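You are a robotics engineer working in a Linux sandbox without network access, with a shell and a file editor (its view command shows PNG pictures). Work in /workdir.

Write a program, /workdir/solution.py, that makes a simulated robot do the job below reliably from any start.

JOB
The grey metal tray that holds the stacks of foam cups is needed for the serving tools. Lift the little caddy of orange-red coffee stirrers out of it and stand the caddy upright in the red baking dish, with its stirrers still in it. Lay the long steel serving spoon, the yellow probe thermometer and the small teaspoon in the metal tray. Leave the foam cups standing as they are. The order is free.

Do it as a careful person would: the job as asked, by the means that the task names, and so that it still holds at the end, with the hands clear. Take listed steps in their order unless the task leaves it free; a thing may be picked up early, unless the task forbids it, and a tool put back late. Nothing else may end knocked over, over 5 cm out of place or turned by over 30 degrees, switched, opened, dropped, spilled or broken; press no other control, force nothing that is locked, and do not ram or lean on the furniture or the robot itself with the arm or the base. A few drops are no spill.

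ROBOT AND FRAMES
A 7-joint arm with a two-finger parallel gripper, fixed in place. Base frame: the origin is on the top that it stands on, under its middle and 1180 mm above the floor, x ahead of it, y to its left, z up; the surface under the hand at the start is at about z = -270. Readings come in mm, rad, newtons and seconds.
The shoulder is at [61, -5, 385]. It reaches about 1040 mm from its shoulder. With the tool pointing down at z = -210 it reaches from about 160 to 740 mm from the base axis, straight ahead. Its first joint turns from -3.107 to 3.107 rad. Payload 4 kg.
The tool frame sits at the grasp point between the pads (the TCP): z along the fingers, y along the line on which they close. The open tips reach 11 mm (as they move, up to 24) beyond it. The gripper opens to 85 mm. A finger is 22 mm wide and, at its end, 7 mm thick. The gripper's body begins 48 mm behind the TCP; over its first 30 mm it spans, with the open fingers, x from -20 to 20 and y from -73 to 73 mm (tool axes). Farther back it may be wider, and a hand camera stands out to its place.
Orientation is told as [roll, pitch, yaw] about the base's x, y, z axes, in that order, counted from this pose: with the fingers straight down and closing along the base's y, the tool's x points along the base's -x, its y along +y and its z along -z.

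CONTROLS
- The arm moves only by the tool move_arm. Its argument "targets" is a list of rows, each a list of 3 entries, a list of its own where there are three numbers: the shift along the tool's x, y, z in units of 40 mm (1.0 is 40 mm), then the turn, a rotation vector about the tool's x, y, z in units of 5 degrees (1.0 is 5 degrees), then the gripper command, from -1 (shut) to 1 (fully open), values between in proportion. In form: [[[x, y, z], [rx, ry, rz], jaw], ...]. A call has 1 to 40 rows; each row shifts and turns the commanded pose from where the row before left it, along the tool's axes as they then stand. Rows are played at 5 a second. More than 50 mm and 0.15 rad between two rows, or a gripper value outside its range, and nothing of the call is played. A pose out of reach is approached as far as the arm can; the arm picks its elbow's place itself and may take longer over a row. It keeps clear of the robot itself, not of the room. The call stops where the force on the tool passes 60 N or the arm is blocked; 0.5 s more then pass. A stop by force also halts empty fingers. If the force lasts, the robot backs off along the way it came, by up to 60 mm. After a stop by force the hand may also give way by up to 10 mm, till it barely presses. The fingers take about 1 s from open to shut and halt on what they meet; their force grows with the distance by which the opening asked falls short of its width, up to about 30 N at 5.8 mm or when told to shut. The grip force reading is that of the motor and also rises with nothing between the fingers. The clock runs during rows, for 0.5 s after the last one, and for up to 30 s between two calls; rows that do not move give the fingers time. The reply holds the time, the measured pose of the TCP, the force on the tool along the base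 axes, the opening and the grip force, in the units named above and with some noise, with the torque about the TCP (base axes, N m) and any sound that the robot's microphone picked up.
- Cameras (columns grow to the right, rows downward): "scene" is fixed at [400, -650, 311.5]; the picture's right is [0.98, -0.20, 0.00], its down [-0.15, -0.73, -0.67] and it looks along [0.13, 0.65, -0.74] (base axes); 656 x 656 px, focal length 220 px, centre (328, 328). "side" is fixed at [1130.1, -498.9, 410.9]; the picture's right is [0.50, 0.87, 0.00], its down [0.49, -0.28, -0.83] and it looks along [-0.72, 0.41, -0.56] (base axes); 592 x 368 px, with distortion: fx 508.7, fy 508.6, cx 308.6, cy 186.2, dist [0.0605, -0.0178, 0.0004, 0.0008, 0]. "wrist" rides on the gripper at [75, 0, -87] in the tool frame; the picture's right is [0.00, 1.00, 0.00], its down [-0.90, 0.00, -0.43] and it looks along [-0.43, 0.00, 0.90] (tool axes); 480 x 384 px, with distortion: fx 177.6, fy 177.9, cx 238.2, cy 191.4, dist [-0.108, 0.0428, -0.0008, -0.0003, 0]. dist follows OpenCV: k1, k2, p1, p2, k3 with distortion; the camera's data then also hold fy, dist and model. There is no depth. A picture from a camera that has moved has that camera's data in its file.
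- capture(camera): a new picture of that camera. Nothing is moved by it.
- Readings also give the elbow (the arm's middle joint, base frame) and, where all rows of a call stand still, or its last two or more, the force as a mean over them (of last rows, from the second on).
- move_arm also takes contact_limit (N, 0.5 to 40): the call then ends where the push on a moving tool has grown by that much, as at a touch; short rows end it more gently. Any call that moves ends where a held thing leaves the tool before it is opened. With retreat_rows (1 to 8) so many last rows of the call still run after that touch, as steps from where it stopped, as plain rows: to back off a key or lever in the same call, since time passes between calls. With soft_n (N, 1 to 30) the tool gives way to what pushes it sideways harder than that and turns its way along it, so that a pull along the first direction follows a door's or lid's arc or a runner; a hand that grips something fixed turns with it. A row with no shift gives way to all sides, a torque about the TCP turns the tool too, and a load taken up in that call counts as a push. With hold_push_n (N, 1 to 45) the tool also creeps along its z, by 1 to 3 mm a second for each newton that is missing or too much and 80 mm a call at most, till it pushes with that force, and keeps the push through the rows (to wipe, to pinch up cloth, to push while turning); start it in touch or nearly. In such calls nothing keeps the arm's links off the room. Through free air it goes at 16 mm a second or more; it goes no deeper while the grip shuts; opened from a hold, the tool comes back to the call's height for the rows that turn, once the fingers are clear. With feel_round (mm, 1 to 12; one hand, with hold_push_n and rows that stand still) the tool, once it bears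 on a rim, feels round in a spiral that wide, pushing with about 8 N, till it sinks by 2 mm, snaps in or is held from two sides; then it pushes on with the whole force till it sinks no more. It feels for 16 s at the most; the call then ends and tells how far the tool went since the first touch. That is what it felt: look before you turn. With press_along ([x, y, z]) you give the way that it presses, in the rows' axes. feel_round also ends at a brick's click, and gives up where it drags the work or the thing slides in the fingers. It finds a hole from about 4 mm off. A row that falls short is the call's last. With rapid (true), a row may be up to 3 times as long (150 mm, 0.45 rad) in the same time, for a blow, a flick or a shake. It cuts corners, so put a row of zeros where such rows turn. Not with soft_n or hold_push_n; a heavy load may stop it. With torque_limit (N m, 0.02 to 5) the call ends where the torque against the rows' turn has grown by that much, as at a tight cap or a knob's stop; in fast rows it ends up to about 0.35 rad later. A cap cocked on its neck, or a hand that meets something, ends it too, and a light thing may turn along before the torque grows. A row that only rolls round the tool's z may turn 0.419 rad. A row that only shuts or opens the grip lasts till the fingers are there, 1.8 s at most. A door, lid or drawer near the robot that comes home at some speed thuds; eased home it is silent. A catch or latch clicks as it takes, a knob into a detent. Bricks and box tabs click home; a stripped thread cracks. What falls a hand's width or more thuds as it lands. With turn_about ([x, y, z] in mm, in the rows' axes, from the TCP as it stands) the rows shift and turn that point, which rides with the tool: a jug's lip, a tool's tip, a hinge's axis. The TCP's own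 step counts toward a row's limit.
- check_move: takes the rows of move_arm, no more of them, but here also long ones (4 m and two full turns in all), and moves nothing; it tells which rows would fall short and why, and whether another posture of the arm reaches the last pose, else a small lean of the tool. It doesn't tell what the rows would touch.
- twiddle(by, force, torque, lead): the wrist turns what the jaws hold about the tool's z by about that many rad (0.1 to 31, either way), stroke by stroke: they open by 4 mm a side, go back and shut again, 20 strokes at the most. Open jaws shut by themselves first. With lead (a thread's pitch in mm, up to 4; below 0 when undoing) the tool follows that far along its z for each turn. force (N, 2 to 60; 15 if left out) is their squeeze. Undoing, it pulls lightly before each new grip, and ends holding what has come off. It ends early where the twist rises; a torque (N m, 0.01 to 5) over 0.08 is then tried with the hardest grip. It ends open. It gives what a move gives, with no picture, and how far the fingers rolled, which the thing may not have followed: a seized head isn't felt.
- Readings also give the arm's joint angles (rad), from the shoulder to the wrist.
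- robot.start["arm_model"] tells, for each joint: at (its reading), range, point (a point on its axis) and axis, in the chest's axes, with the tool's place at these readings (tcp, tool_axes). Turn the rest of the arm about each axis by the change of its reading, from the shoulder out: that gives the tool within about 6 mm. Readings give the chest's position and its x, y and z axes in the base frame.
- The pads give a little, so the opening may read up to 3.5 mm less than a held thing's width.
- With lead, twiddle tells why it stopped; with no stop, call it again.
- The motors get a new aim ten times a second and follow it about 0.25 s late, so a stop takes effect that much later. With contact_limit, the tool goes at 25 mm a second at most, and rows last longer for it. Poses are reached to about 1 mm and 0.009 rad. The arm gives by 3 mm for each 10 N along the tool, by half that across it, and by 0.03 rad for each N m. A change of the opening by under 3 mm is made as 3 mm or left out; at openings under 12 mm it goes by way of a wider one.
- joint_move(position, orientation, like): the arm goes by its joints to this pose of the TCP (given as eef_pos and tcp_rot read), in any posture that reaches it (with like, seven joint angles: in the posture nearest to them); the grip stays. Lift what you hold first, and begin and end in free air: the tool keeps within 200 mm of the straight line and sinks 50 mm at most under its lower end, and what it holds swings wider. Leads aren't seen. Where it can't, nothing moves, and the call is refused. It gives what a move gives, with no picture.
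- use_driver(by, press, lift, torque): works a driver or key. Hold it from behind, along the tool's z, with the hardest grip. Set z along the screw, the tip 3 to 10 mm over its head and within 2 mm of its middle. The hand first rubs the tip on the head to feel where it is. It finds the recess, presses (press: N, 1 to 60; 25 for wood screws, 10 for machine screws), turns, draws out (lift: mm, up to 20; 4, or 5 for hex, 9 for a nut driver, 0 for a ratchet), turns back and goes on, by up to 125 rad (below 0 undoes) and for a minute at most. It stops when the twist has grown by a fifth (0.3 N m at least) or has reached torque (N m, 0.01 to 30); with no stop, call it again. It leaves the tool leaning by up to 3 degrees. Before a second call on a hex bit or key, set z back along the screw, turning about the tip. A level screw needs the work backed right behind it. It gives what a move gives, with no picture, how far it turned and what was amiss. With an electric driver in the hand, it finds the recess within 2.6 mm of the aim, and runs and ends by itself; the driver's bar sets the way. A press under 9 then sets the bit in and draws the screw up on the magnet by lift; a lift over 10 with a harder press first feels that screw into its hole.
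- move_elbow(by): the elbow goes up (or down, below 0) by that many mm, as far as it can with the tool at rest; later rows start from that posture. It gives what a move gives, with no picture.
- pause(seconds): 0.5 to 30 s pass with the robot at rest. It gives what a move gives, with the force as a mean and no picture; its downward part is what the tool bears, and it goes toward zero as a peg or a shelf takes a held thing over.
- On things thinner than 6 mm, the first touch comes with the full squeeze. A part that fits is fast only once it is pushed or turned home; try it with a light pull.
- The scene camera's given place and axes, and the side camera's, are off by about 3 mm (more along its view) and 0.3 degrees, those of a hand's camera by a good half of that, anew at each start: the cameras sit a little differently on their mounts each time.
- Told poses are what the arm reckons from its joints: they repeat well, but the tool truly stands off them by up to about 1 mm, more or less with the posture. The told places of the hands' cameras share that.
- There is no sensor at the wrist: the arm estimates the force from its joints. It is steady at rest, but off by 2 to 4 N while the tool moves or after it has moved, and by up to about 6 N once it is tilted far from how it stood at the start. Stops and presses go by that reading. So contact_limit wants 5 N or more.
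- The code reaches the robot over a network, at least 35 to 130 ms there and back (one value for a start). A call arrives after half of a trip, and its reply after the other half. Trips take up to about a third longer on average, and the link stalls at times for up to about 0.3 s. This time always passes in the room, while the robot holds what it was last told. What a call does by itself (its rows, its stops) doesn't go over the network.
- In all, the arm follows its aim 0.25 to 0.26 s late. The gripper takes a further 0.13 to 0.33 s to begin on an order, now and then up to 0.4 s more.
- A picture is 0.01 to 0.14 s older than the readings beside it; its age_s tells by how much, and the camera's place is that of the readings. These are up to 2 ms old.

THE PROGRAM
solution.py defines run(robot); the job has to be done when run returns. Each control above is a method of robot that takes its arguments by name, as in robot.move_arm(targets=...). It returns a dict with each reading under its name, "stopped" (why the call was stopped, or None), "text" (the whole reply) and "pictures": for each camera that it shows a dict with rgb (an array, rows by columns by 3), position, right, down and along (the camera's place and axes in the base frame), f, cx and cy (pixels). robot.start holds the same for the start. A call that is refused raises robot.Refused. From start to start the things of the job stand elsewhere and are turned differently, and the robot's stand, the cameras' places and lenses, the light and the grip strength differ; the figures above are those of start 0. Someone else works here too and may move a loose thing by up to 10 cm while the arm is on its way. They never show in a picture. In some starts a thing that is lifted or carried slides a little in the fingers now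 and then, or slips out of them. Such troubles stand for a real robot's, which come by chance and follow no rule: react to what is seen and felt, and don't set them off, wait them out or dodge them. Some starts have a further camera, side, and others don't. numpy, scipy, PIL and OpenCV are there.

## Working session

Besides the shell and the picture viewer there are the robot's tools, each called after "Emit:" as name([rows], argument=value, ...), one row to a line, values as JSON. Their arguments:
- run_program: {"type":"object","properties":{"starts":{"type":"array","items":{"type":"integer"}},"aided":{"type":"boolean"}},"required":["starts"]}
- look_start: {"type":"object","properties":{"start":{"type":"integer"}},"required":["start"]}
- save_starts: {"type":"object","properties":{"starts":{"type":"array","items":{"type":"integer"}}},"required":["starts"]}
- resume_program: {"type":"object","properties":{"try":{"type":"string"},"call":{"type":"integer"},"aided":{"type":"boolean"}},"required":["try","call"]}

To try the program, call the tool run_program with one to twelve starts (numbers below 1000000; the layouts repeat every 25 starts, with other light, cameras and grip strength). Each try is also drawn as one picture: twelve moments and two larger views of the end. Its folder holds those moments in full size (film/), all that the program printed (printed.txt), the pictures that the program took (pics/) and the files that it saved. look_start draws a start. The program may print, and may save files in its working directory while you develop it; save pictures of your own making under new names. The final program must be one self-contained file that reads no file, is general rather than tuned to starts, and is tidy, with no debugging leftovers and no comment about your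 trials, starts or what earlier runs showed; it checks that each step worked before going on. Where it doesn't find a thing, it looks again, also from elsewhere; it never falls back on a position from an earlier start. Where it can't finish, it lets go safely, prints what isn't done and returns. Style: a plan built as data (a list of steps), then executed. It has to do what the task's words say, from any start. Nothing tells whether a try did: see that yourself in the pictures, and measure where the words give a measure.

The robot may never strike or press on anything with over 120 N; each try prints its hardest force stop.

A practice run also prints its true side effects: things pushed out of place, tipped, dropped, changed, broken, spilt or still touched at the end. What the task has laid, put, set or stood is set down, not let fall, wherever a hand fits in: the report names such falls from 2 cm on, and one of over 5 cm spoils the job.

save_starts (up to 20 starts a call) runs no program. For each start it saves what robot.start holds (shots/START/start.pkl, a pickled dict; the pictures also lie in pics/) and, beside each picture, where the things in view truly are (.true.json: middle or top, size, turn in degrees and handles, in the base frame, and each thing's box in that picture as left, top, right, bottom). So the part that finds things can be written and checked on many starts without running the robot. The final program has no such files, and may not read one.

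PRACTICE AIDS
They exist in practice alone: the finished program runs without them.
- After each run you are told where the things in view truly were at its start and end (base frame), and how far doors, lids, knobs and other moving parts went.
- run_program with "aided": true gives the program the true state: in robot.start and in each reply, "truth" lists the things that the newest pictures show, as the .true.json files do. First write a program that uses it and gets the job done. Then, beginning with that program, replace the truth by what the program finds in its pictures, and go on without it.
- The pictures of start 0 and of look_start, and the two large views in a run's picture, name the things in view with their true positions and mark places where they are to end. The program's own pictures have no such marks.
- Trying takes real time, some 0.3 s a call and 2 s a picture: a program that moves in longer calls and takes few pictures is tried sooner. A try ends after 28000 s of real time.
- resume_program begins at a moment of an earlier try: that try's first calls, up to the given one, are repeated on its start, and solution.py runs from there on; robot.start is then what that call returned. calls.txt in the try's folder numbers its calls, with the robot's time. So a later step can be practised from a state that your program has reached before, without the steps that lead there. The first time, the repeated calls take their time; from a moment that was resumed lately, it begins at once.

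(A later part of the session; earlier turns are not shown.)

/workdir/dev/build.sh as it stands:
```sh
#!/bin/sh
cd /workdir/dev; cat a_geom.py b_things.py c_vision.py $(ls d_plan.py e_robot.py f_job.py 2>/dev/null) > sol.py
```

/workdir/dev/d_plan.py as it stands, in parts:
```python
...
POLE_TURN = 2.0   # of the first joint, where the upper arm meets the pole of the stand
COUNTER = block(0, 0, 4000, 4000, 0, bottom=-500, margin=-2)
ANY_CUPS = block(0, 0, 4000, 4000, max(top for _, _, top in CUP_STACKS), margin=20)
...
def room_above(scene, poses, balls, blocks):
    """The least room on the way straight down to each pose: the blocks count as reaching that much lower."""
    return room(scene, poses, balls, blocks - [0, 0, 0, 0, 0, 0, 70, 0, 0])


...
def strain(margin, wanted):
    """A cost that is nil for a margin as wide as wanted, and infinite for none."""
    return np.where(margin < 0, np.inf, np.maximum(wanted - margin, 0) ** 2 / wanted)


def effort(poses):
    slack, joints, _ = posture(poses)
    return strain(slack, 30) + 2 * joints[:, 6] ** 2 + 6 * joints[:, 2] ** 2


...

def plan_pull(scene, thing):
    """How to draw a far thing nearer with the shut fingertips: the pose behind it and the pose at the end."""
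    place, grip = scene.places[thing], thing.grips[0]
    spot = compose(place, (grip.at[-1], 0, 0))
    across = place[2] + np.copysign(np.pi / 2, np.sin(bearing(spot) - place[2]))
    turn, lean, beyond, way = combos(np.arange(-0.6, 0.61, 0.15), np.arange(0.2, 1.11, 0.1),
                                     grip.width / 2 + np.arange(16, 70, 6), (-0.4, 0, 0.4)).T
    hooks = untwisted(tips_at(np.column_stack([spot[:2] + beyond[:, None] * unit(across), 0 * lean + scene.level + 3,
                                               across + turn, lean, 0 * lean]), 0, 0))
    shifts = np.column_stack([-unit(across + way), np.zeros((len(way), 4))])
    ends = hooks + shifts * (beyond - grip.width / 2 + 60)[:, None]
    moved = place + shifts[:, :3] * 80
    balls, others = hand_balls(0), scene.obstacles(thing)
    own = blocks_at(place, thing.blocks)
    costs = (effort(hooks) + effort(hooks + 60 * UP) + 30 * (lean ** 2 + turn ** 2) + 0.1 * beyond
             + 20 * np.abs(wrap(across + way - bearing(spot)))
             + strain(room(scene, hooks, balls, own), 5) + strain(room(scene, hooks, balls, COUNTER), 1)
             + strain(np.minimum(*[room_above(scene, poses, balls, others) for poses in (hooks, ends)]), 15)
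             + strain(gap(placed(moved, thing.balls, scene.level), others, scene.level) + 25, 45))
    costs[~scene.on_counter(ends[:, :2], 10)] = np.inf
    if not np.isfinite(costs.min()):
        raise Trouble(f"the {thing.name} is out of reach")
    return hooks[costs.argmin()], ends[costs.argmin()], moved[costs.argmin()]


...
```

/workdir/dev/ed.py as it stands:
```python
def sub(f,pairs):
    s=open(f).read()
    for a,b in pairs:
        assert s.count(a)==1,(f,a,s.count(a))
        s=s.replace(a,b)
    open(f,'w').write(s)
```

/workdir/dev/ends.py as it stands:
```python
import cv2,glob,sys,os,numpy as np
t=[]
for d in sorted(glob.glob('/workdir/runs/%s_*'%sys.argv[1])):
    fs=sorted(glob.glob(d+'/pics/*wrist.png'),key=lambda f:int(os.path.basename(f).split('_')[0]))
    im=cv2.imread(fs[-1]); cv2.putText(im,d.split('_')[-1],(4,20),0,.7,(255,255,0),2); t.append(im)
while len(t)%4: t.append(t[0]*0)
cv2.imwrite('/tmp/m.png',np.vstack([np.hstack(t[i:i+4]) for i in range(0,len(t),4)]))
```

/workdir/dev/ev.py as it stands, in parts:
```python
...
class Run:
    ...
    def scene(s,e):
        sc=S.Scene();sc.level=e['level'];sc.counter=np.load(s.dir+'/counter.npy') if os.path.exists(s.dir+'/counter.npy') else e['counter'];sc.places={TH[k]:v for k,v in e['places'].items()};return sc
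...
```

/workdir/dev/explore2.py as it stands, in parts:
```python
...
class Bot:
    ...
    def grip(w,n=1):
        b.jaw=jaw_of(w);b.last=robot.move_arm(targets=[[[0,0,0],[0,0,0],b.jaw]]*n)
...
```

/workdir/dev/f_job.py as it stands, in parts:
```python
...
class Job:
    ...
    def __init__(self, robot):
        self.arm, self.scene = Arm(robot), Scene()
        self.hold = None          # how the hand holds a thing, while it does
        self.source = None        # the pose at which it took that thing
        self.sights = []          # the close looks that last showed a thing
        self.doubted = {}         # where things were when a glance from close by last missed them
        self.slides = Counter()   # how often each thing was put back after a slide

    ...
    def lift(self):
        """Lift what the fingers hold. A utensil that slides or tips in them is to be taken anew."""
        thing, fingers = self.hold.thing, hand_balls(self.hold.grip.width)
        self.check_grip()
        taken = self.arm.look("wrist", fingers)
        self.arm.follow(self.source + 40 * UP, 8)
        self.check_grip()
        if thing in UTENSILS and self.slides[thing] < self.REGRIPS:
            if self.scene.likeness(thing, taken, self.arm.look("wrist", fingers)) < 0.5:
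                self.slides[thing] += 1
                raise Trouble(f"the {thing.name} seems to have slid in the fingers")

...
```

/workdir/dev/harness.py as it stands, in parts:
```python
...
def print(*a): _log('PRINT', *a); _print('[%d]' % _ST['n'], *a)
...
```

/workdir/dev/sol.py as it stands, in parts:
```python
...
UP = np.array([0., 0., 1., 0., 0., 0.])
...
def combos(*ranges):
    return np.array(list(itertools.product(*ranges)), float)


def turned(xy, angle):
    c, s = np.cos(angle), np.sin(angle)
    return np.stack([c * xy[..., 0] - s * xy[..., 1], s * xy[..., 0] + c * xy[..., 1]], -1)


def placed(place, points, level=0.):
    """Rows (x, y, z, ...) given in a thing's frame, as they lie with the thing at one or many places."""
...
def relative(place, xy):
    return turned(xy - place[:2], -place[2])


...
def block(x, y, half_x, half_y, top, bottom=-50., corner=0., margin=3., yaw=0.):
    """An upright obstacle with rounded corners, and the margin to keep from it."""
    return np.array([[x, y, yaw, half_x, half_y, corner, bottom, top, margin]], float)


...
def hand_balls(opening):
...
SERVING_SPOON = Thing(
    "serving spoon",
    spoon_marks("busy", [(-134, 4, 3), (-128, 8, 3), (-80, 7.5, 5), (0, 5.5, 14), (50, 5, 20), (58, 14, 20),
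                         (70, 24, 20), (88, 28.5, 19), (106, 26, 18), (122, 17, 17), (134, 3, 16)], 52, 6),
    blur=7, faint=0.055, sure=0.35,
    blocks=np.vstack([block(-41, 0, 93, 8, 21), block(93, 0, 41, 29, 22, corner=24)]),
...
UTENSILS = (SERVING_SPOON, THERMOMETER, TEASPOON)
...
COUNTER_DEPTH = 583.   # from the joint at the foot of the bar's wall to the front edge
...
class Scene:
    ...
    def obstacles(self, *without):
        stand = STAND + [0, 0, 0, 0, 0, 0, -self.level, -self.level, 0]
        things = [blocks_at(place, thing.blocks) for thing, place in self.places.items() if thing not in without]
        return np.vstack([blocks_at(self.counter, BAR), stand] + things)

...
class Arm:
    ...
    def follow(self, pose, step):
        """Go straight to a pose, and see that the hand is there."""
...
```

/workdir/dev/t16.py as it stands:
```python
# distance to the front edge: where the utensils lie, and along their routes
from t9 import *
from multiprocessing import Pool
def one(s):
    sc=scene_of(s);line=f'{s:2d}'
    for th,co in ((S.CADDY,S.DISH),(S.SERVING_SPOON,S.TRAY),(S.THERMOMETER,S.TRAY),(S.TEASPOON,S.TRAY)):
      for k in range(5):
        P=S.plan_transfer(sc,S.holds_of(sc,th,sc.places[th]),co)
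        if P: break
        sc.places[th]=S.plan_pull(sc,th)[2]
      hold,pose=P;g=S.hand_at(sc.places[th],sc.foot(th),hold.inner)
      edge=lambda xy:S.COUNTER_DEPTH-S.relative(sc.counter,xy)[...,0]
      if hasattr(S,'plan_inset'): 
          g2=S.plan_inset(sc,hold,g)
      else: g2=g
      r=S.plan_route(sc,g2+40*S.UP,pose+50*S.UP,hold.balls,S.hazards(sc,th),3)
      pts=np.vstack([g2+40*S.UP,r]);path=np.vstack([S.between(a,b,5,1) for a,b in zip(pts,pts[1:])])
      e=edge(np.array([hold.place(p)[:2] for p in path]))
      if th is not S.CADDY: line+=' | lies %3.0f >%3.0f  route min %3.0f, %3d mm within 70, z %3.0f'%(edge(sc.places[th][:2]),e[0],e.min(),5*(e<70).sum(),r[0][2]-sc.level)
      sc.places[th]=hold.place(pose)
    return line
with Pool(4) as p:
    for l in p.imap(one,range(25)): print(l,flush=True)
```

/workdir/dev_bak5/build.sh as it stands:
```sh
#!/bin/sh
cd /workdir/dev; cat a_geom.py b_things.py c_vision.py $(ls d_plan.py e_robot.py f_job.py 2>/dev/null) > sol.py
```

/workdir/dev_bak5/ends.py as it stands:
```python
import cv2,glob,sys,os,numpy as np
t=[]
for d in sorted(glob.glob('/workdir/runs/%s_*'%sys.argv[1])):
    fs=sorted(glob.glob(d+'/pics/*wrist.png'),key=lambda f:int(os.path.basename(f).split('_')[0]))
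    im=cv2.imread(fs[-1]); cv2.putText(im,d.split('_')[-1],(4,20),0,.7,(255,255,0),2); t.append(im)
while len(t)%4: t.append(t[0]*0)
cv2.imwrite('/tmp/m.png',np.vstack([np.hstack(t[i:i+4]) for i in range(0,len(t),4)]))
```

```bash
cd /workdir/dev; python3 - <<'E'
from ed import sub
sub('d_plan.py',[('''def plan_pull(scene, thing):''','''def plan_inset(scene, hold, pose):
    """The pose at which a thing is taken, moved as far in from the counter's front edge as is wise and clear."""
    inset = COUNTER_DEPTH - relative(scene.counter, scene.places[hold.thing][:2])[0]
    steps = combos(np.arange(0, max(SAFE_INSET - inset, 1), 10), (0, -25, 25, -50, 50))
    steps = steps[np.abs(steps[:, 1]) <= steps[:, 0]]
    ends = pose + np.pad(-turned(steps, scene.counter[2]), ((0, 0), (0, 4)))
    balls, others = np.vstack([hold.balls, hand_balls(hold.grip.opening)]), scene.obstacles(hold.thing)
    free = np.min([room_above(scene, poses, balls, others) for poses in np.linspace(pose, ends, 6)[1:]], 0)
    costs = effort(ends) + 3 * strain(free, 20) - steps[:, 0] + 0.1 * np.abs(steps[:, 1])
    return ends[costs.argmin()]


def plan_pull(scene, thing):'''),
('''COUNTER = block(''','''SAFE_INSET = 110.   # from the counter's front edge, for a thing that is lifted
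COUNTER = block(''')])
sub('f_job.py',[('''        """Lift what the fingers hold. A utensil that slides or tips in them is to be taken anew."""
''','''        """Lift what the fingers hold, away from the edge. The long spoon is taken anew if it slides or tips."""
'''),
('''        self.arm.follow(self.source + 40 * UP, 8)
''','''        self.source = plan_inset(self.scene, self.hold, self.source)
        self.arm.follow(self.source + 40 * UP, 8)
'''),
('''        if thing in UTENSILS and self.slides[thing] < self.REGRIPS:''','''        if thing is SERVING_SPOON and self.slides < self.REGRIPS:'''),
('''                self.slides[thing] += 1''','''                self.slides += 1'''),
('''        self.slides = Counter()   # how often each thing was put back after a slide''','''        self.slides = 0           # how often the long spoon was put back after a slide'''),
('''        self.source = None        # the pose at which it took that thing''','''        self.source = None        # the pose at which that thing can be put back'''),
])
E
sh build.sh; sed -i 's/if th is not S.CADDY: line+=/if th is S.CADDY: line+=" c%.0f"%np.linalg.norm(g2-g)\n      else: line+=/' t16.py; time python3 t16.py
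```

```text
 0 c0 | lies 317 >317  route min 317,   0 mm within 70, z 125 | lies  72 >102  route min 102,   0 mm within 70, z  66 | lies 236 >236  route min 236,   0 mm within 70, z 100
 1 c0 | lies 457 >457  route min 412,   0 mm within 70, z 125 | lies 119 >119  route min 119,   0 mm within 70, z  80 | lies 110 >110  route min 110,   0 mm within 70, z  80
 2 c0 | lies 237 >237  route min 237,   0 mm within 70, z 125 | lies 137 >137  route min 137,   0 mm within 70, z  80 | lies 187 >187  route min 187,   0 mm within 70, z  80
 3 c0 | lies 239 >239  route min 239,   0 mm within 70, z 125 | lies 102 >102  route min 102,   0 mm within 70, z  80 | lies 138 >138  route min 138,   0 mm within 70, z 100
 4 c0 | lies 137 >137  route min 100,   0 mm within 70, z  68 | lies  53 >103  route min 103,   0 mm within 70, z  68 | lies 197 >197  route min 197,   0 mm within 70, z 100
 5 c0 | lies 201 >201  route min 201,   0 mm within 70, z 125 | lies 196 >196  route min 196,   0 mm within 70, z  80 | lies  48 >108  route min 108,   0 mm within 70, z 100
 6 c0 | lies 380 >380  route min 380,   0 mm within 70, z 100 | lies 150 >150  route min 150,   0 mm within 70, z  66 | lies  23 >103  route min 103,   0 mm within 70, z  80
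 7 c0 | lies 256 >256  route min 256,   0 mm within 70, z 125 | lies 111 >111  route min 111,   0 mm within 70, z  80 | lies  56 >106  route min 106,   0 mm within 70, z  67
 8 c0 | lies 347 >347  route min 347,   0 mm within 70, z 125 | lies  40 >100  route min 100,   0 mm within 70, z  80 | lies 211 >211  route min 211,   0 mm within 70, z  80
 9 c0 | lies 194 >194  route min 194,   0 mm within 70, z 125 | lies 120 >120  route min 120,   0 mm within 70, z  66 | lies  61 >101  route min 101,   0 mm within 70, z  80
10 c0 | lies 122 >122  route min 122,   0 mm within 70, z 100 | lies 138 >138  route min 138,   0 mm within 70, z 100 | lies  70 >100  route min 100,   0 mm within 70, z  67
11 c0 | lies 128 >128  route min 128,   0 mm within 70, z 125 | lies 204 >204  route min 204,   0 mm within 70, z  66 | lies  36 >106  route min 106,   0 mm within 70, z  80
12 c0 | lies 452 >452  route min 404,   0 mm within 70, z 125 | lies  54 > 94  route min  94,   0 mm within 70, z  80 | lies 171 >171  route min 171,   0 mm within 70, z  66
13 c0 | lies 426 >426  route min 183,   0 mm within 70, z 125 | lies  99 >109  route min 109,   0 mm within 70, z  80 | lies  44 >104  route min 104,   0 mm within 70, z  68
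14 c0 | lies 429 >429  route min 116,   0 mm within 70, z 160 | lies 108 >108  route min 108,   0 mm within 70, z 100 | lies  35 >105  route min  85,   0 mm within 70, z  80
15 c0 | lies 269 >269  route min 269,   0 mm within 70, z 125 | lies 171 >171  route min 171,   0 mm within 70, z  66 | lies 220 >220  route min 220,   0 mm within 70, z 100
16 c0 | lies 239 >239  route min 239,   0 mm within 70, z 125 | lies 103 >103  route min 103,   0 mm within 70, z  80 | lies 222 >222  route min 222,   0 mm within 70, z  80
17 c0 | lies 409 >409  route min 375,   0 mm within 70, z 125 | lies  29 >109  route min 109,   0 mm within 70, z  66 | lies 222 >222  route min 222,   0 mm within 70, z  80
18 c0 | lies 316 >316  route min 316,   0 mm within 70, z 125 | lies  93 >103  route min 103,   0 mm within 70, z  67 | lies 117 >117  route min 117,   0 mm within 70, z  80
19 c0 | lies 372 >372  route min 184,   0 mm within 70, z 125 | lies 147 >147  route min 147,   0 mm within 70, z  80 | lies  80 >100  route min 100,   0 mm within 70, z  80
20 c0 | lies 129 >129  route min 129,   0 mm within 70, z 125 | lies  68 >108  route min 108,   0 mm within 70, z  66 | lies  97 >107  route min 107,   0 mm within 70, z  80
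21 c0 | lies 510 >510  route min 367,   0 mm within 70, z 100 | lies  84 >104  route min 104,   0 mm within 70, z  80 | lies 203 >203  route min 203,   0 mm within 70, z  80
22 c0 | lies 132 >132  route min 132,   0 mm within 70, z 125 | lies 129 >129  route min 129,   0 mm within 70, z 160 | lies  66 >106  route min 106,   0 mm within 70, z  67
23 c0 | lies 146 >146  route min 146,   0 mm within 70, z 125 | lies  94 > 94  route min  89,   0 mm within 70, z  80 | lies  60 >100  route min 100,   0 mm within 70, z  67
24 c0 | lies 101 >101  route min 101,   0 mm within 70, z 100 | lies 124 >124  route min 124,   0 mm within 70, z  65 | lies 143 >143  route min 143,   0 mm within 70, z  80
real	2m8.734s
user	4m7.199s
sys	0m1.030s
```

```bash
cd /workdir; cp dev/sol.py solution.py; cp dev/sol.py final_v4.py; python3 -c "import solution"; awk 'length>120' solution.py | wc -l
```

```text
0
```

Emit:
run_program(starts=[939,1006,1011,1017,1008,1005,1013,1014,1004,1012,1007,1023])

```text
start 939: the program ran to its end; ended at 436 s after 254 calls; force stops 0; side effects: none; picture: runs/042_start939/film.png
truly, at the start (base frame, mm): stirrer caddy middle [317.0, -501.0, -243.0], turned -178.0 degrees; dish top [399.0, 18.0, -265.0], turned 9.0 degrees; serving spoon middle [301.0, 323.0, -259.0], turned -108.0 degrees; galvanised cup tray top [384.0, -460.0, -267.0], turned -178.0 degrees; probe thermometer middle [622.0, -242.0, -260.0], turned 92.0 degrees; teaspoon middle [695.0, -271.0, -263.0], turned 73.0 degrees; foam cup middle [463.0, -312.0, 42.0], turned -178.0 degrees; foam cup middle [463.0, -312.0, 25.0], turned -178.0 degrees; foam cup middle [463.0, -312.0, 9.0], turned -178.0 degrees; foam cup middle [463.0, -312.0, -8.0], turned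 -178.0 degrees; foam cup middle [463.0, -312.0, -24.0], turned -178.0 degrees; foam cup middle [379.0, -325.0, -24.0], turned -178.0 degrees; foam cup middle [463.0, -312.0, -41.0], turned -178.0 degrees; foam cup middle [379.0, -325.0, -40.0], turned -178.0 degrees; foam cup middle [463.0, -312.0, -57.0], turned -178.0 degrees; foam cup middle [379.0, -325.0, -57.0], turned -178.0 degrees
truly, at the end (base frame, mm): stirrer caddy middle [401.0, 22.0, -242.0], turned -170.0 degrees; dish top [399.0, 18.0, -265.0], turned 9.0 degrees; serving spoon middle [458.0, -509.0, -255.0], turned 104.0 degrees; galvanised cup tray top [384.0, -460.0, -267.0], turned -178.0 degrees; probe thermometer middle [332.0, -519.0, -256.0], turned 92.0 degrees; teaspoon middle [402.0, -551.0, -259.0], turned 114.0 degrees; foam cup middle [463.0, -312.0, 42.0], turned -178.0 degrees; coffee stirrer middle [377.0, 26.0, -227.0], turned -170.0 degrees; coffee stirrer middle [388.0, 28.0, -227.0], turned -170.0 degrees; foam cup middle [463.0, -312.0, 25.0], turned -178.0 degrees; coffee stirrer middle [400.0, 30.0, -227.0], turned -170.0 degrees; coffee stirrer middle [412.0, 32.0, -227.0], turned -170.0 degrees; coffee stirrer middle [424.0, 34.0, -227.0], turned -170.0 degrees; foam cup middle [463.0, -312.0, 9.0], turned -178.0 degrees; foam cup middle [463.0, -312.0, -8.0], turned -178.0 degrees; foam cup middle [463.0, -312.0, -24.0], turned -178.0 degrees
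truly, parts that move: probe thermometer on button slides from 0 (shut) to 4 (open) mm: -0 at the start, -0 to -0 on the way, -0 at the end; tea towel drawer slides from 0 (shut) to 400 (open) mm: 0 at the start, 0 to 0 on the way, 0 at the end; spoon drawer slides from 0 (shut) to 400 (open) mm: 0 at the start, 0 to 0 on the way, 0 at the end
probe thermometer: stopped in row 6: the held thing left the tool; the commanded pose is now the measured one
The job is done.

start 1006: the program ran to its end; ended at 384 s after 221 calls; force stops 0; side effects: none; picture: runs/042_start1006/film.png
truly, at the start (base frame, mm): stirrer caddy middle [390.0, -281.0, -243.0], turned 0.0 degrees; dish top [579.0, 109.0, -265.0], turned 86.0 degrees; serving spoon middle [350.0, 265.0, -259.0], turned 52.0 degrees; galvanised cup tray top [322.0, -320.0, -267.0], turned 0.0 degrees; probe thermometer middle [580.0, -256.0, -260.0], turned 62.0 degrees; teaspoon middle [707.0, -229.0, -263.0], turned -103.0 degrees; baking dish middle [579.0, 109.0, -241.0], turned 86.0 degrees
truly, at the end (base frame, mm): stirrer caddy middle [576.0, 110.0, -242.0], turned 85.0 degrees; dish top [579.0, 109.0, -265.0], turned 86.0 degrees; serving spoon middle [253.0, -260.0, -255.0], turned -78.0 degrees; galvanised cup tray top [322.0, -320.0, -267.0], turned 0.0 degrees; probe thermometer middle [382.0, -270.0, -256.0], turned 91.0 degrees; teaspoon middle [299.0, -216.0, -259.0], turned -111.0 degrees; coffee stirrer middle [587.0, 133.0, -227.0], turned 85.0 degrees; coffee stirrer middle [586.0, 121.0, -227.0], turned 85.0 degrees; coffee stirrer middle [585.0, 110.0, -227.0], turned 85.0 degrees; coffee stirrer middle [584.0, 98.0, -227.0], turned 85.0 degrees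; coffee stirrer middle [583.0, 86.0, -227.0], turned 85.0 degrees; baking dish middle [579.0, 109.0, -241.0], turned 86.0 degrees
truly, parts that move: probe thermometer on button slides from 0 (shut) to 4 (open) mm: -0 at the start, -0 to -0 on the way, -0 at the end; spoon drawer slides from 0 (shut) to 400 (open) mm: 0 at the start, 0 to 0 on the way, 0 at the end
probe thermometer: stopped in row 6: the held thing left the tool; the commanded pose is now the measured one
The job is done.

start 1011: the program ran to its end; ended at 319 s after 204 calls; force stops 0; side effects: none; picture: runs/042_start1011/film.png
truly, at the start (base frame, mm): stirrer caddy middle [390.0, -281.0, -243.0], turned 0.0 degrees; dish top [386.0, 98.0, -265.0], turned -133.0 degrees; serving spoon middle [602.0, 384.0, -259.0], turned -95.0 degrees; galvanised cup tray top [322.0, -320.0, -267.0], turned 0.0 degrees; probe thermometer middle [526.0, -257.0, -260.0], turned -75.0 degrees; teaspoon middle [694.0, -147.0, -263.0], turned 115.0 degrees; foam cup middle [323.0, -455.0, -24.0], turned 0.0 degrees; foam cup middle [323.0, -455.0, -40.0], turned 0.0 degrees; foam cup middle [323.0, -455.0, -57.0], turned 0.0 degrees; foam cup middle [408.0, -455.0, -106.0], turned 0.0 degrees; foam cup middle [323.0, -455.0, -73.0], turned 0.0 degrees; foam cup middle [408.0, -455.0, -122.0], turned 0.0 degrees; foam cup middle [238.0, -465.0, 42.0], turned 0.0 degrees; foam cup middle [323.0, -455.0, -90.0], turned 0.0 degrees; foam cup middle [238.0, -465.0, 25.0], turned 0.0 degrees; foam cup middle [238.0, -465.0, 9.0], turned 0.0 degrees
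truly, at the end (base frame, mm): stirrer caddy middle [387.0, 101.0, -242.0], turned 46.0 degrees; dish top [386.0, 98.0, -265.0], turned -133.0 degrees; serving spoon middle [291.0, -267.0, -255.0], turned -108.0 degrees; galvanised cup tray top [322.0, -320.0, -267.0], turned 0.0 degrees; probe thermometer middle [379.0, -259.0, -256.0], turned -89.0 degrees; teaspoon middle [260.0, -217.0, -259.0], turned 74.0 degrees; coffee stirrer middle [393.0, 95.0, -227.0], turned 46.0 degrees; coffee stirrer middle [384.0, 86.0, -227.0], turned 46.0 degrees; coffee stirrer middle [401.0, 104.0, -227.0], turned 46.0 degrees; coffee stirrer middle [376.0, 78.0, -227.0], turned 46.0 degrees; coffee stirrer middle [409.0, 112.0, -227.0], turned 46.0 degrees; baking dish middle [386.0, 98.0, -241.0], turned -133.0 degrees
truly, parts that move: probe thermometer on button slides from 0 (shut) to 4 (open) mm: -0 at the start, -0 to -0 on the way, -0 at the end; tea towel drawer slides from 0 (shut) to 400 (open) mm: 0 at the start, 0 to 0 on the way, 0 at the end; spoon drawer slides from 0 (shut) to 400 (open) mm: 0 at the start, 0 to 0 on the way, 0 at the end
The job is done.

start 1017: the program ran to its end; ended at 370 s after 228 calls; force stops 0; side effects: none; picture: runs/042_start1017/film.png
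truly, at the start (base frame, mm): stirrer caddy middle [390.0, -281.0, -243.0], turned 0.0 degrees; dish top [538.0, 216.0, -265.0], turned -12.0 degrees; serving spoon middle [321.0, 324.0, -259.0], turned 92.0 degrees; galvanised cup tray top [322.0, -320.0, -267.0], turned 0.0 degrees; probe thermometer middle [701.0, -110.0, -260.0], turned 90.0 degrees; teaspoon middle [508.0, -352.0, -263.0], turned -101.0 degrees; baking dish middle [538.0, 216.0, -241.0], turned -12.0 degrees
truly, at the end (base frame, mm): stirrer caddy middle [535.0, 213.0, -242.0], turned 123.0 degrees; dish top [538.0, 216.0, -265.0], turned -12.0 degrees; serving spoon middle [253.0, -272.0, -255.0], turned -78.0 degrees; galvanised cup tray top [322.0, -320.0, -267.0], turned 0.0 degrees; probe thermometer middle [383.0, -278.0, -256.0], turned 90.0 degrees; teaspoon middle [303.0, -231.0, -259.0], turned -89.0 degrees; coffee stirrer middle [528.0, 239.0, -227.0], turned 125.0 degrees; coffee stirrer middle [533.0, 231.0, -227.0], turned 125.0 degrees; coffee stirrer middle [539.0, 221.0, -227.0], turned 126.0 degrees; coffee stirrer middle [545.0, 212.0, -227.0], turned 127.0 degrees; coffee stirrer middle [551.0, 203.0, -227.0], turned 128.0 degrees; baking dish middle [538.0, 216.0, -241.0], turned -12.0 degrees
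truly, parts that move: probe thermometer on button slides from 0 (shut) to 4 (open) mm: -0 at the start, -0 to -0 on the way, -0 at the end; tea towel drawer slides from 0 (shut) to 400 (open) mm: 0 at the start, 0 to 0 on the way, 0 at the end; serving spoon drawer slides from 0 (shut) to 400 (open) mm: 0 at the start, 0 to 0 on the way, 0 at the end; spoon drawer slides from 0 (shut) to 400 (open) mm: 0 at the start, 0 to 0 on the way, 0 at the end
serving spoon: stopped in row 7: the held thing left the tool; the commanded pose is now the measured one
teaspoon: the teaspoon does not show where it was
The job is done.

start 1008: the program ran to its end; ended at 335 s after 207 calls; force stops 0; side effects: none; picture: runs/042_start1008/film.png
truly, at the start (base frame, mm): stirrer caddy middle [390.0, -281.0, -243.0], turned 0.0 degrees; dish top [457.0, 61.0, -265.0], turned 177.0 degrees; serving spoon middle [383.0, 326.0, -259.0], turned -172.0 degrees; galvanised cup tray top [322.0, -320.0, -267.0], turned 0.0 degrees; probe thermometer middle [690.0, -219.0, -260.0], turned -77.0 degrees; teaspoon middle [519.0, -274.0, -263.0], turned -116.0 degrees; baking dish middle [457.0, 61.0, -241.0], turned 177.0 degrees; coffee stirrer middle [414.0, -290.0, -228.0], turned 0.0 degrees; coffee stirrer middle [402.0, -290.0, -228.0], turned 0.0 degrees; coffee stirrer middle [390.0, -290.0, -228.0], turned 0.0 degrees
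truly, at the end (base frame, mm): stirrer caddy middle [457.0, 62.0, -242.0], turned 27.0 degrees; dish top [457.0, 61.0, -265.0], turned 177.0 degrees; serving spoon middle [328.0, -271.0, -255.0], turned 109.0 degrees; galvanised cup tray top [322.0, -320.0, -267.0], turned 0.0 degrees; probe thermometer middle [255.0, -280.0, -256.0], turned -79.0 degrees; teaspoon middle [400.0, -267.0, -259.0], turned -92.0 degrees; coffee stirrer middle [451.0, 49.0, -227.0], turned 27.0 degrees; coffee stirrer middle [462.0, 55.0, -227.0], turned 27.0 degrees; coffee stirrer middle [440.0, 44.0, -227.0], turned 27.0 degrees; coffee stirrer middle [472.0, 60.0, -227.0], turned 27.0 degrees; coffee stirrer middle [483.0, 66.0, -227.0], turned 27.0 degrees; baking dish middle [457.0, 61.0, -241.0], turned 177.0 degrees
truly, parts that move: probe thermometer on button slides from 0 (shut) to 4 (open) mm: -0 at the start, -0 to -0 on the way, -0 at the end
serving spoon: the serving spoon does not show where it was
The job is done.

start 1005: the program ran to its end; ended at 345 s after 208 calls; force stops 0; side effects: none; picture: runs/042_start1005/film.png
truly, at the start (base frame, mm): stirrer caddy middle [390.0, -281.0, -243.0], turned 0.0 degrees; dish top [452.0, 48.0, -265.0], turned -176.0 degrees; serving spoon middle [529.0, 305.0, -259.0], turned 27.0 degrees; galvanised cup tray top [322.0, -320.0, -267.0], turned 0.0 degrees; probe thermometer middle [534.0, -328.0, -260.0], turned 65.0 degrees; teaspoon middle [682.0, -264.0, -263.0], turned 98.0 degrees; foam cup middle [323.0, -455.0, -24.0], turned 0.0 degrees; foam cup middle [408.0, -455.0, -106.0], turned 0.0 degrees; foam cup middle [323.0, -455.0, -40.0], turned 0.0 degrees; foam cup middle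 [323.0, -455.0, -57.0], turned 0.0 degrees; foam cup middle [408.0, -455.0, -122.0], turned 0.0 degrees; foam cup middle [323.0, -455.0, -73.0], turned 0.0 degrees; foam cup middle [408.0, -455.0, -139.0], turned 0.0 degrees; foam cup middle [323.0, -455.0, -90.0], turned 0.0 degrees; foam cup middle [408.0, -455.0, -155.0], turned 0.0 degrees; foam cup middle [238.0, -465.0, 42.0], turned 0.0 degrees
truly, at the end (base frame, mm): stirrer caddy middle [452.0, 51.0, -242.0], turned 19.0 degrees; dish top [452.0, 48.0, -265.0], turned -176.0 degrees; serving spoon middle [254.0, -264.0, -255.0], turned -80.0 degrees; galvanised cup tray top [322.0, -320.0, -267.0], turned 0.0 degrees; probe thermometer middle [384.0, -275.0, -256.0], turned 90.0 degrees; teaspoon middle [294.0, -220.0, -259.0], turned 115.0 degrees; coffee stirrer middle [443.0, 39.0, -227.0], turned 19.0 degrees; coffee stirrer middle [432.0, 35.0, -227.0], turned 19.0 degrees; coffee stirrer middle [454.0, 43.0, -227.0], turned 19.0 degrees; coffee stirrer middle [466.0, 47.0, -227.0], turned 19.0 degrees; coffee stirrer middle [477.0, 51.0, -227.0], turned 19.0 degrees; baking dish middle [452.0, 48.0, -241.0], turned -176.0 degrees
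truly, parts that move: probe thermometer on button slides from 0 (shut) to 4 (open) mm: -0 at the start, -0 to -0 on the way, -0 at the end; tea towel drawer slides from 0 (shut) to 400 (open) mm: 0 at the start, 0 to 0 on the way, 0 at the end; serving spoon drawer slides from 0 (shut) to 400 (open) mm: 0 at the start, 0 to 0 on the way, 0 at the end; spoon drawer slides from 0 (shut) to 400 (open) mm: 0 at the start, 0 to 0 on the way, 0 at the end
serving spoon: the serving spoon does not show where it was
The job is done.

start 1013: the program ran to its end; ended at 569 s after 333 calls; force stops 0; side effects: none; picture: runs/042_start1013/film.png
truly, at the start (base frame, mm): stirrer caddy middle [250.0, -462.0, -243.0], turned -178.0 degrees; dish top [520.0, 1.0, -265.0], turned -4.0 degrees; serving spoon middle [304.0, 172.0, -259.0], turned -15.0 degrees; galvanised cup tray top [316.0, -421.0, -267.0], turned -178.0 degrees; probe thermometer middle [687.0, -415.0, -260.0], turned -113.0 degrees; teaspoon middle [686.0, -209.0, -263.0], turned 114.0 degrees; foam cup middle [310.0, -286.0, -24.0], turned -178.0 degrees; foam cup middle [394.0, -273.0, 42.0], turned -178.0 degrees; foam cup middle [394.0, -273.0, 25.0], turned -178.0 degrees; foam cup middle [310.0, -286.0, -40.0], turned -178.0 degrees; foam cup middle [394.0, -273.0, 9.0], turned -178.0 degrees; foam cup middle [394.0, -273.0, -8.0], turned -178.0 degrees; foam cup middle [310.0, -286.0, -57.0], turned -178.0 degrees; foam cup middle [394.0, -273.0, -24.0], turned -178.0 degrees; foam cup middle [310.0, -286.0, -73.0], turned -178.0 degrees; foam cup middle [394.0, -273.0, -41.0], turned -178.0 degrees
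truly, at the end (base frame, mm): stirrer caddy middle [521.0, 1.0, -242.0], turned -155.0 degrees; dish top [520.0, 1.0, -265.0], turned -4.0 degrees; serving spoon middle [316.0, -467.0, -255.0], turned -69.0 degrees; galvanised cup tray top [316.0, -421.0, -267.0], turned -178.0 degrees; probe thermometer middle [262.0, -487.0, -256.0], turned -82.0 degrees; teaspoon middle [398.0, -481.0, -259.0], turned 98.0 degrees; foam cup middle [394.0, -273.0, 42.0], turned -178.0 degrees; foam cup middle [394.0, -273.0, 25.0], turned -178.0 degrees; foam cup middle [394.0, -273.0, 9.0], turned -178.0 degrees; foam cup middle [394.0, -273.0, -8.0], turned -178.0 degrees; foam cup middle [394.0, -273.0, -24.0], turned -178.0 degrees; foam cup middle [394.0, -273.0, -41.0], turned -178.0 degrees; foam cup middle [394.0, -273.0, -57.0], turned -178.0 degrees; coffee stirrer middle [507.0, 4.0, -227.0], turned -155.0 degrees; coffee stirrer middle [518.0, 9.0, -227.0], turned -155.0 degrees; coffee stirrer middle [496.0, -1.0, -227.0], turned -155.0 degrees
truly, parts that move: tea towel drawer slides from 0 (shut) to 400 (open) mm: 0 at the start, 0 to 0 on the way, 0 at the end; probe thermometer on button slides from 0 (shut) to 4 (open) mm: -0 at the start, -0 to -0 on the way, -0 at the end; spoon drawer slides from 0 (shut) to 400 (open) mm: 0 at the start, 0 to 0 on the way, 0 at the end
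serving spoon: the serving spoon does not show where it was
serving spoon: the held thing left the tool; the commanded pose is now the measured one
serving spoon: the held thing left the tool; the commanded pose is now the measured one
The job is done.

start 1014: the program ran to its end; ended at 392 s after 232 calls; force stops 0; side effects: none; picture: runs/042_start1014/film.png
truly, at the start (base frame, mm): stirrer caddy middle [317.0, -501.0, -243.0], turned -178.0 degrees; dish top [399.0, 18.0, -265.0], turned 9.0 degrees; serving spoon middle [301.0, 323.0, -259.0], turned -108.0 degrees; galvanised cup tray top [384.0, -460.0, -267.0], turned -178.0 degrees; probe thermometer middle [622.0, -242.0, -260.0], turned 92.0 degrees; teaspoon middle [695.0, -271.0, -263.0], turned 73.0 degrees; foam cup middle [463.0, -312.0, 42.0], turned -178.0 degrees; foam cup middle [463.0, -312.0, 25.0], turned -178.0 degrees; foam cup middle [463.0, -312.0, 9.0], turned -178.0 degrees; foam cup middle [463.0, -312.0, -8.0], turned -178.0 degrees; foam cup middle [463.0, -312.0, -24.0], turned -178.0 degrees; foam cup middle [463.0, -312.0, -41.0], turned -178.0 degrees; foam cup middle [463.0, -312.0, -57.0], turned -178.0 degrees; foam cup middle [379.0, -325.0, -24.0], turned -178.0 degrees; foam cup middle [463.0, -312.0, -73.0], turned -178.0 degrees; foam cup middle [379.0, -325.0, -40.0], turned -178.0 degrees
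truly, at the end (base frame, mm): stirrer caddy middle [398.0, 18.0, -242.0], turned -169.0 degrees; dish top [399.0, 18.0, -265.0], turned 9.0 degrees; serving spoon middle [455.0, -511.0, -255.0], turned 104.0 degrees; galvanised cup tray top [384.0, -460.0, -267.0], turned -178.0 degrees; probe thermometer middle [328.0, -524.0, -256.0], turned 92.0 degrees; teaspoon middle [400.0, -554.0, -259.0], turned 93.0 degrees; foam cup middle [463.0, -312.0, 42.0], turned -178.0 degrees; coffee stirrer middle [372.0, 22.0, -227.0], turned -169.0 degrees; foam cup middle [463.0, -312.0, 25.0], turned -178.0 degrees; coffee stirrer middle [384.0, 24.0, -227.0], turned -169.0 degrees; coffee stirrer middle [396.0, 26.0, -227.0], turned -169.0 degrees; coffee stirrer middle [408.0, 28.0, -227.0], turned -169.0 degrees; coffee stirrer middle [420.0, 31.0, -227.0], turned -169.0 degrees; foam cup middle [463.0, -312.0, 9.0], turned -178.0 degrees; foam cup middle [463.0, -312.0, -8.0], turned -178.0 degrees; foam cup middle [463.0, -312.0, -24.0], turned -178.0 degrees
truly, parts that move: probe thermometer on button slides from 0 (shut) to 4 (open) mm: -0 at the start, -0 to -0 on the way, -0 at the end; tea towel drawer slides from 0 (shut) to 400 (open) mm: 0 at the start, 0 to 0 on the way, 0 at the end; spoon drawer slides from 0 (shut) to 400 (open) mm: 0 at the start, 0 to 0 on the way, 0 at the end
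The job is done.

start 1004: the program ran to its end; ended at 313 s after 183 calls; force stops 0; side effects: none; picture: runs/042_start1004/film.png
truly, at the start (base frame, mm): stirrer caddy middle [831.0, 40.0, 27.0], turned 90.0 degrees; dish top [497.0, -43.0, 5.0], turned -104.0 degrees; serving spoon middle [174.0, 242.0, 11.0], turned 63.0 degrees; galvanised cup tray top [870.0, -28.0, 3.0], turned 90.0 degrees; probe thermometer middle [824.0, 325.0, 10.0], turned 7.0 degrees; teaspoon middle [706.0, 182.0, 7.0], turned 155.0 degrees; baking dish middle [497.0, -43.0, 29.0], turned -104.0 degrees
truly, at the end (base frame, mm): stirrer caddy middle [497.0, -44.0, 28.0], turned 77.0 degrees; dish top [497.0, -43.0, 5.0], turned -104.0 degrees; serving spoon middle [806.0, -24.0, 15.0], turned 141.0 degrees; galvanised cup tray top [870.0, -28.0, 3.0], turned 90.0 degrees; probe thermometer middle [854.0, 10.0, 14.0], turned -41.0 degrees; teaspoon middle [771.0, -86.0, 11.0], turned 175.0 degrees; coffee stirrer middle [505.0, -46.0, 43.0], turned 77.0 degrees; coffee stirrer middle [508.0, -34.0, 43.0], turned 77.0 degrees; coffee stirrer middle [502.0, -57.0, 43.0], turned 77.0 degrees; coffee stirrer middle [511.0, -22.0, 43.0], turned 77.0 degrees; coffee stirrer middle [500.0, -69.0, 43.0], turned 77.0 degrees; baking dish middle [497.0, -43.0, 29.0], turned -104.0 degrees
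truly, parts that move: tea towel drawer slides from 0 (shut) to 400 (open) mm: 0 at the start, 0 to 0 on the way, 0 at the end; serving spoon drawer slides from 0 (shut) to 400 (open) mm: 0 at the start, 0 to 0 on the way, 0 at the end; spoon drawer slides from 0 (shut) to 400 (open) mm: 0 at the start, 0 to 0 on the way, 0 at the end; probe thermometer on button slides from 0 (shut) to 4 (open) mm: -0 at the start, -0 to -0 on the way, -0 at the end
The job is done.

start 1012: the program ran to its end; ended at 368 s after 227 calls; force stops 0; side effects: none; picture: runs/042_start1012/film.png
truly, at the start (base frame, mm): stirrer caddy middle [390.0, -281.0, -243.0], turned 0.0 degrees; dish top [450.0, 30.0, -265.0], turned 0.0 degrees; serving spoon middle [278.0, 292.0, -259.0], turned 159.0 degrees; galvanised cup tray top [322.0, -320.0, -267.0], turned 0.0 degrees; probe thermometer middle [676.0, -139.0, -260.0], turned -75.0 degrees; teaspoon middle [559.0, -159.0, -263.0], turned 120.0 degrees; baking dish middle [450.0, 30.0, -241.0], turned 0.0 degrees
truly, at the end (base frame, mm): stirrer caddy middle [450.0, 33.0, -242.0], turned 16.0 degrees; dish top [450.0, 30.0, -265.0], turned 0.0 degrees; serving spoon middle [328.0, -272.0, -255.0], turned 109.0 degrees; galvanised cup tray top [322.0, -320.0, -267.0], turned 0.0 degrees; probe thermometer middle [255.0, -257.0, -256.0], turned -78.0 degrees; teaspoon middle [400.0, -278.0, -259.0], turned 90.0 degrees; coffee stirrer middle [441.0, 21.0, -227.0], turned 16.0 degrees; coffee stirrer middle [429.0, 18.0, -227.0], turned 16.0 degrees; coffee stirrer middle [453.0, 24.0, -227.0], turned 16.0 degrees; coffee stirrer middle [464.0, 28.0, -227.0], turned 16.0 degrees; coffee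 stirrer middle [476.0, 31.0, -227.0], turned 16.0 degrees; baking dish middle [450.0, 30.0, -241.0], turned 0.0 degrees
truly, parts that move: probe thermometer on button slides from 0 (shut) to 4 (open) mm: -0 at the start, -0 to -0 on the way, -0 at the end; tea towel drawer slides from 0 (shut) to 400 (open) mm: 0 at the start, 0 to 0 on the way, 0 at the end; spoon drawer slides from 0 (shut) to 400 (open) mm: 0 at the start, 0 to 0 on the way, 0 at the end
probe thermometer: the held thing left the tool; the commanded pose is now the measured one
The job is done.

start 1007: the program ran to its end; ended at 328 s after 200 calls; force stops 0; side effects: none; picture: runs/042_start1007/film.png
truly, at the start (base frame, mm): stirrer caddy middle [390.0, -281.0, -243.0], turned 0.0 degrees; dish top [437.0, 46.0, -265.0], turned 179.0 degrees; serving spoon middle [474.0, 230.0, -259.0], turned -158.0 degrees; galvanised cup tray top [322.0, -320.0, -267.0], turned 0.0 degrees; probe thermometer middle [619.0, -355.0, -260.0], turned 30.0 degrees; teaspoon middle [674.0, -190.0, -263.0], turned 174.0 degrees; baking dish middle [437.0, 46.0, -241.0], turned 179.0 degrees
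truly, at the end (base frame, mm): stirrer caddy middle [435.0, 44.0, -242.0], turned 29.0 degrees; dish top [437.0, 46.0, -265.0], turned 179.0 degrees; serving spoon middle [324.0, -274.0, -255.0], turned 109.0 degrees; galvanised cup tray top [322.0, -320.0, -267.0], turned 0.0 degrees; probe thermometer middle [254.0, -285.0, -256.0], turned -78.0 degrees; teaspoon middle [398.0, -298.0, -259.0], turned 90.0 degrees; coffee stirrer middle [429.0, 31.0, -227.0], turned 29.0 degrees; coffee stirrer middle [439.0, 37.0, -227.0], turned 29.0 degrees; coffee stirrer middle [418.0, 25.0, -227.0], turned 29.0 degrees; coffee stirrer middle [450.0, 43.0, -227.0], turned 29.0 degrees; coffee stirrer middle [460.0, 49.0, -227.0], turned 29.0 degrees; baking dish middle [437.0, 46.0, -241.0], turned 179.0 degrees
truly, parts that move: tea towel drawer slides from 0 (shut) to 400 (open) mm: 0 at the start, 0 to 0 on the way, 0 at the end; probe thermometer on button slides from 0 (shut) to 4 (open) mm: -0 at the start, -0 to -0 on the way, -0 at the end; spoon drawer slides from 0 (shut) to 400 (open) mm: 0 at the start, 0 to 0 on the way, 0 at the end
The job is done.

start 1023: the program ran to its end; ended at 479 s after 275 calls; force stops 0; side effects: none; picture: runs/042_start1023/film.png
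truly, at the start (base frame, mm): stirrer caddy middle [390.0, -281.0, -243.0], turned 0.0 degrees; dish top [450.0, 30.0, -265.0], turned 0.0 degrees; serving spoon middle [584.0, 260.0, -259.0], turned 54.0 degrees; galvanised cup tray top [322.0, -320.0, -267.0], turned 0.0 degrees; probe thermometer middle [636.0, -5.0, -260.0], turned -91.0 degrees; teaspoon middle [670.0, -233.0, -263.0], turned 91.0 degrees; foam cup middle [323.0, -455.0, -24.0], turned 0.0 degrees; foam cup middle [323.0, -455.0, -40.0], turned 0.0 degrees; foam cup middle [408.0, -455.0, -106.0], turned 0.0 degrees; coffee stirrer middle [414.0, -290.0, -228.0], turned 0.0 degrees; foam cup middle [323.0, -455.0, -57.0], turned 0.0 degrees; coffee stirrer middle [402.0, -290.0, -228.0], turned 0.0 degrees; coffee stirrer middle [390.0, -290.0, -228.0], turned 0.0 degrees; foam cup middle [408.0, -455.0, -122.0], turned 0.0 degrees; coffee stirrer middle [378.0, -290.0, -228.0], turned 0.0 degrees; foam cup middle [323.0, -455.0, -73.0], turned 0.0 degrees
truly, at the end (base frame, mm): stirrer caddy middle [450.0, 31.0, -242.0], turned 16.0 degrees; dish top [450.0, 30.0, -265.0], turned 0.0 degrees; serving spoon middle [255.0, -267.0, -255.0], turned -78.0 degrees; galvanised cup tray top [322.0, -320.0, -267.0], turned 0.0 degrees; probe thermometer middle [366.0, -257.0, -256.0], turned -90.0 degrees; teaspoon middle [303.0, -239.0, -259.0], turned 91.0 degrees; coffee stirrer middle [441.0, 19.0, -227.0], turned 16.0 degrees; coffee stirrer middle [429.0, 16.0, -227.0], turned 16.0 degrees; coffee stirrer middle [452.0, 22.0, -227.0], turned 16.0 degrees; coffee stirrer middle [464.0, 26.0, -227.0], turned 16.0 degrees; coffee stirrer middle [476.0, 29.0, -227.0], turned 16.0 degrees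; baking dish middle [450.0, 30.0, -241.0], turned 0.0 degrees
truly, parts that move: probe thermometer on button slides from 0 (shut) to 4 (open) mm: -0 at the start, -0 to -0 on the way, -0 at the end
teaspoon: the held thing left the tool; the commanded pose is now the measured one
teaspoon: the held thing left the tool; the commanded pose is now the measured one
The job is done.
```

```bash
cd /workdir; cmp solution.py final_v4.py && cmp solution.py dev/sol.py && cmp solution.py runs/042_start1023/solution.py && echo same
python3 - <<'E'
import numpy as np
# true end places from run 042: tray(x,y,yaw), dish, caddy, serving spoon, thermometer, teaspoon
R={939:[(384,-460,-178),(399,18,9),(401,22,-170),(458,-509,104),(332,-519,92),(402,-551,114)],
1006:[(322,-320,0),(579,109,86),(576,110,85),(253,-260,-78),(382,-270,91),(299,-216,-111)],
1011:[(322,-320,0),(386,98,-133),(387,101,46),(291,-267,-108),(379,-259,-89),(260,-217,74)],
1017:[(322,-320,0),(538,216,-12),(535,213,123),(253,-272,-78),(383,-278,90),(303,-231,-89)],
1008:[(322,-320,0),(457,61,177),(457,62,27),(328,-271,109),(255,-280,-79),(400,-267,-92)],
1005:[(322,-320,0),(452,48,-176),(452,51,19),(254,-264,-80),(384,-275,90),(294,-220,115)],
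1013:[(316,-421,-178),(520,1,-4),(521,1,-155),(316,-467,-69),(262,-487,-82),(398,-481,98)],
1014:[(384,-460,-178),(399,18,9),(398,18,-169),(455,-511,104),(328,-524,92),(400,-554,93)],
1004:[(870,-28,90),(497,-43,-104),(497,-44,77),(806,-24,141),(854,10,-41),(771,-86,175)],
1012:[(322,-320,0),(450,30,0),(450,33,16),(328,-272,109),(255,-257,-78),(400,-278,90)],
1007:[(322,-320,0),(437,46,179),(435,44,29),(324,-274,109),(254,-285,-78),(398,-298,90)],
1023:[(322,-320,0),(450,30,0),(450,31,16),(255,-267,-78),(366,-257,-90),(303,-239,91)]}
import solution as S
P=lambda p:np.array([p[0],p[1],np.radians(p[2])])
for s,(t,d,c,*u) in R.items():
    m=lambda th,p,co,q:(np.array(co.floor[:2])-np.abs(S.relative(P(q),S.placed(P(p),th.balls)[:,:2]))-th.balls[:,3:]).min()
    print(s,'mm inside the floor: caddy %.0f'%m(S.CADDY,c,S.DISH,d),*['%s %.0f'%(th.name,m(th,p,S.TRAY,t)) for th,p in zip(S.UTENSILS,u)],sep=' | ')
E
rm -f /tmp/m.png; python3 dev/ends.py 042; ls runs/042_start1013/film
```

```text
same
939 | mm inside the floor: caddy 23 | serving spoon 11 | probe thermometer 27 | teaspoon 37
1006 | mm inside the floor: caddy 30 | serving spoon 3 | probe thermometer 34 | teaspoon 24
1011 | mm inside the floor: caddy 28 | serving spoon 13 | probe thermometer 23 | teaspoon 23
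1017 | mm inside the floor: caddy 19 | serving spoon 15 | probe thermometer 39 | teaspoon 35
1008 | mm inside the floor: caddy 18 | serving spoon 18 | probe thermometer 28 | teaspoon 30
1005 | mm inside the floor: caddy 24 | serving spoon 6 | probe thermometer 38 | teaspoon 29
1013 | mm inside the floor: caddy 17 | serving spoon 21 | probe thermometer 19 | teaspoon 28
1014 | mm inside the floor: caddy 26 | serving spoon 9 | probe thermometer 22 | teaspoon 30
1004 | mm inside the floor: caddy 26 | serving spoon 23 | probe thermometer 7 | teaspoon 25
1012 | mm inside the floor: caddy 24 | serving spoon 19 | probe thermometer 23 | teaspoon 29
1007 | mm inside the floor: caddy 15 | serving spoon 21 | probe thermometer 25 | teaspoon 31
1023 | mm inside the floor: caddy 22 | serving spoon 10 | probe thermometer 21 | teaspoon 43
00_0s.png
01_25s.png
02_84s.png
03_110s.png
04_133s.png
05_175s.png
06_239s.png
07_312s.png
08_380s.png
09_445s.png
10_526s.png
11_569s.png
```

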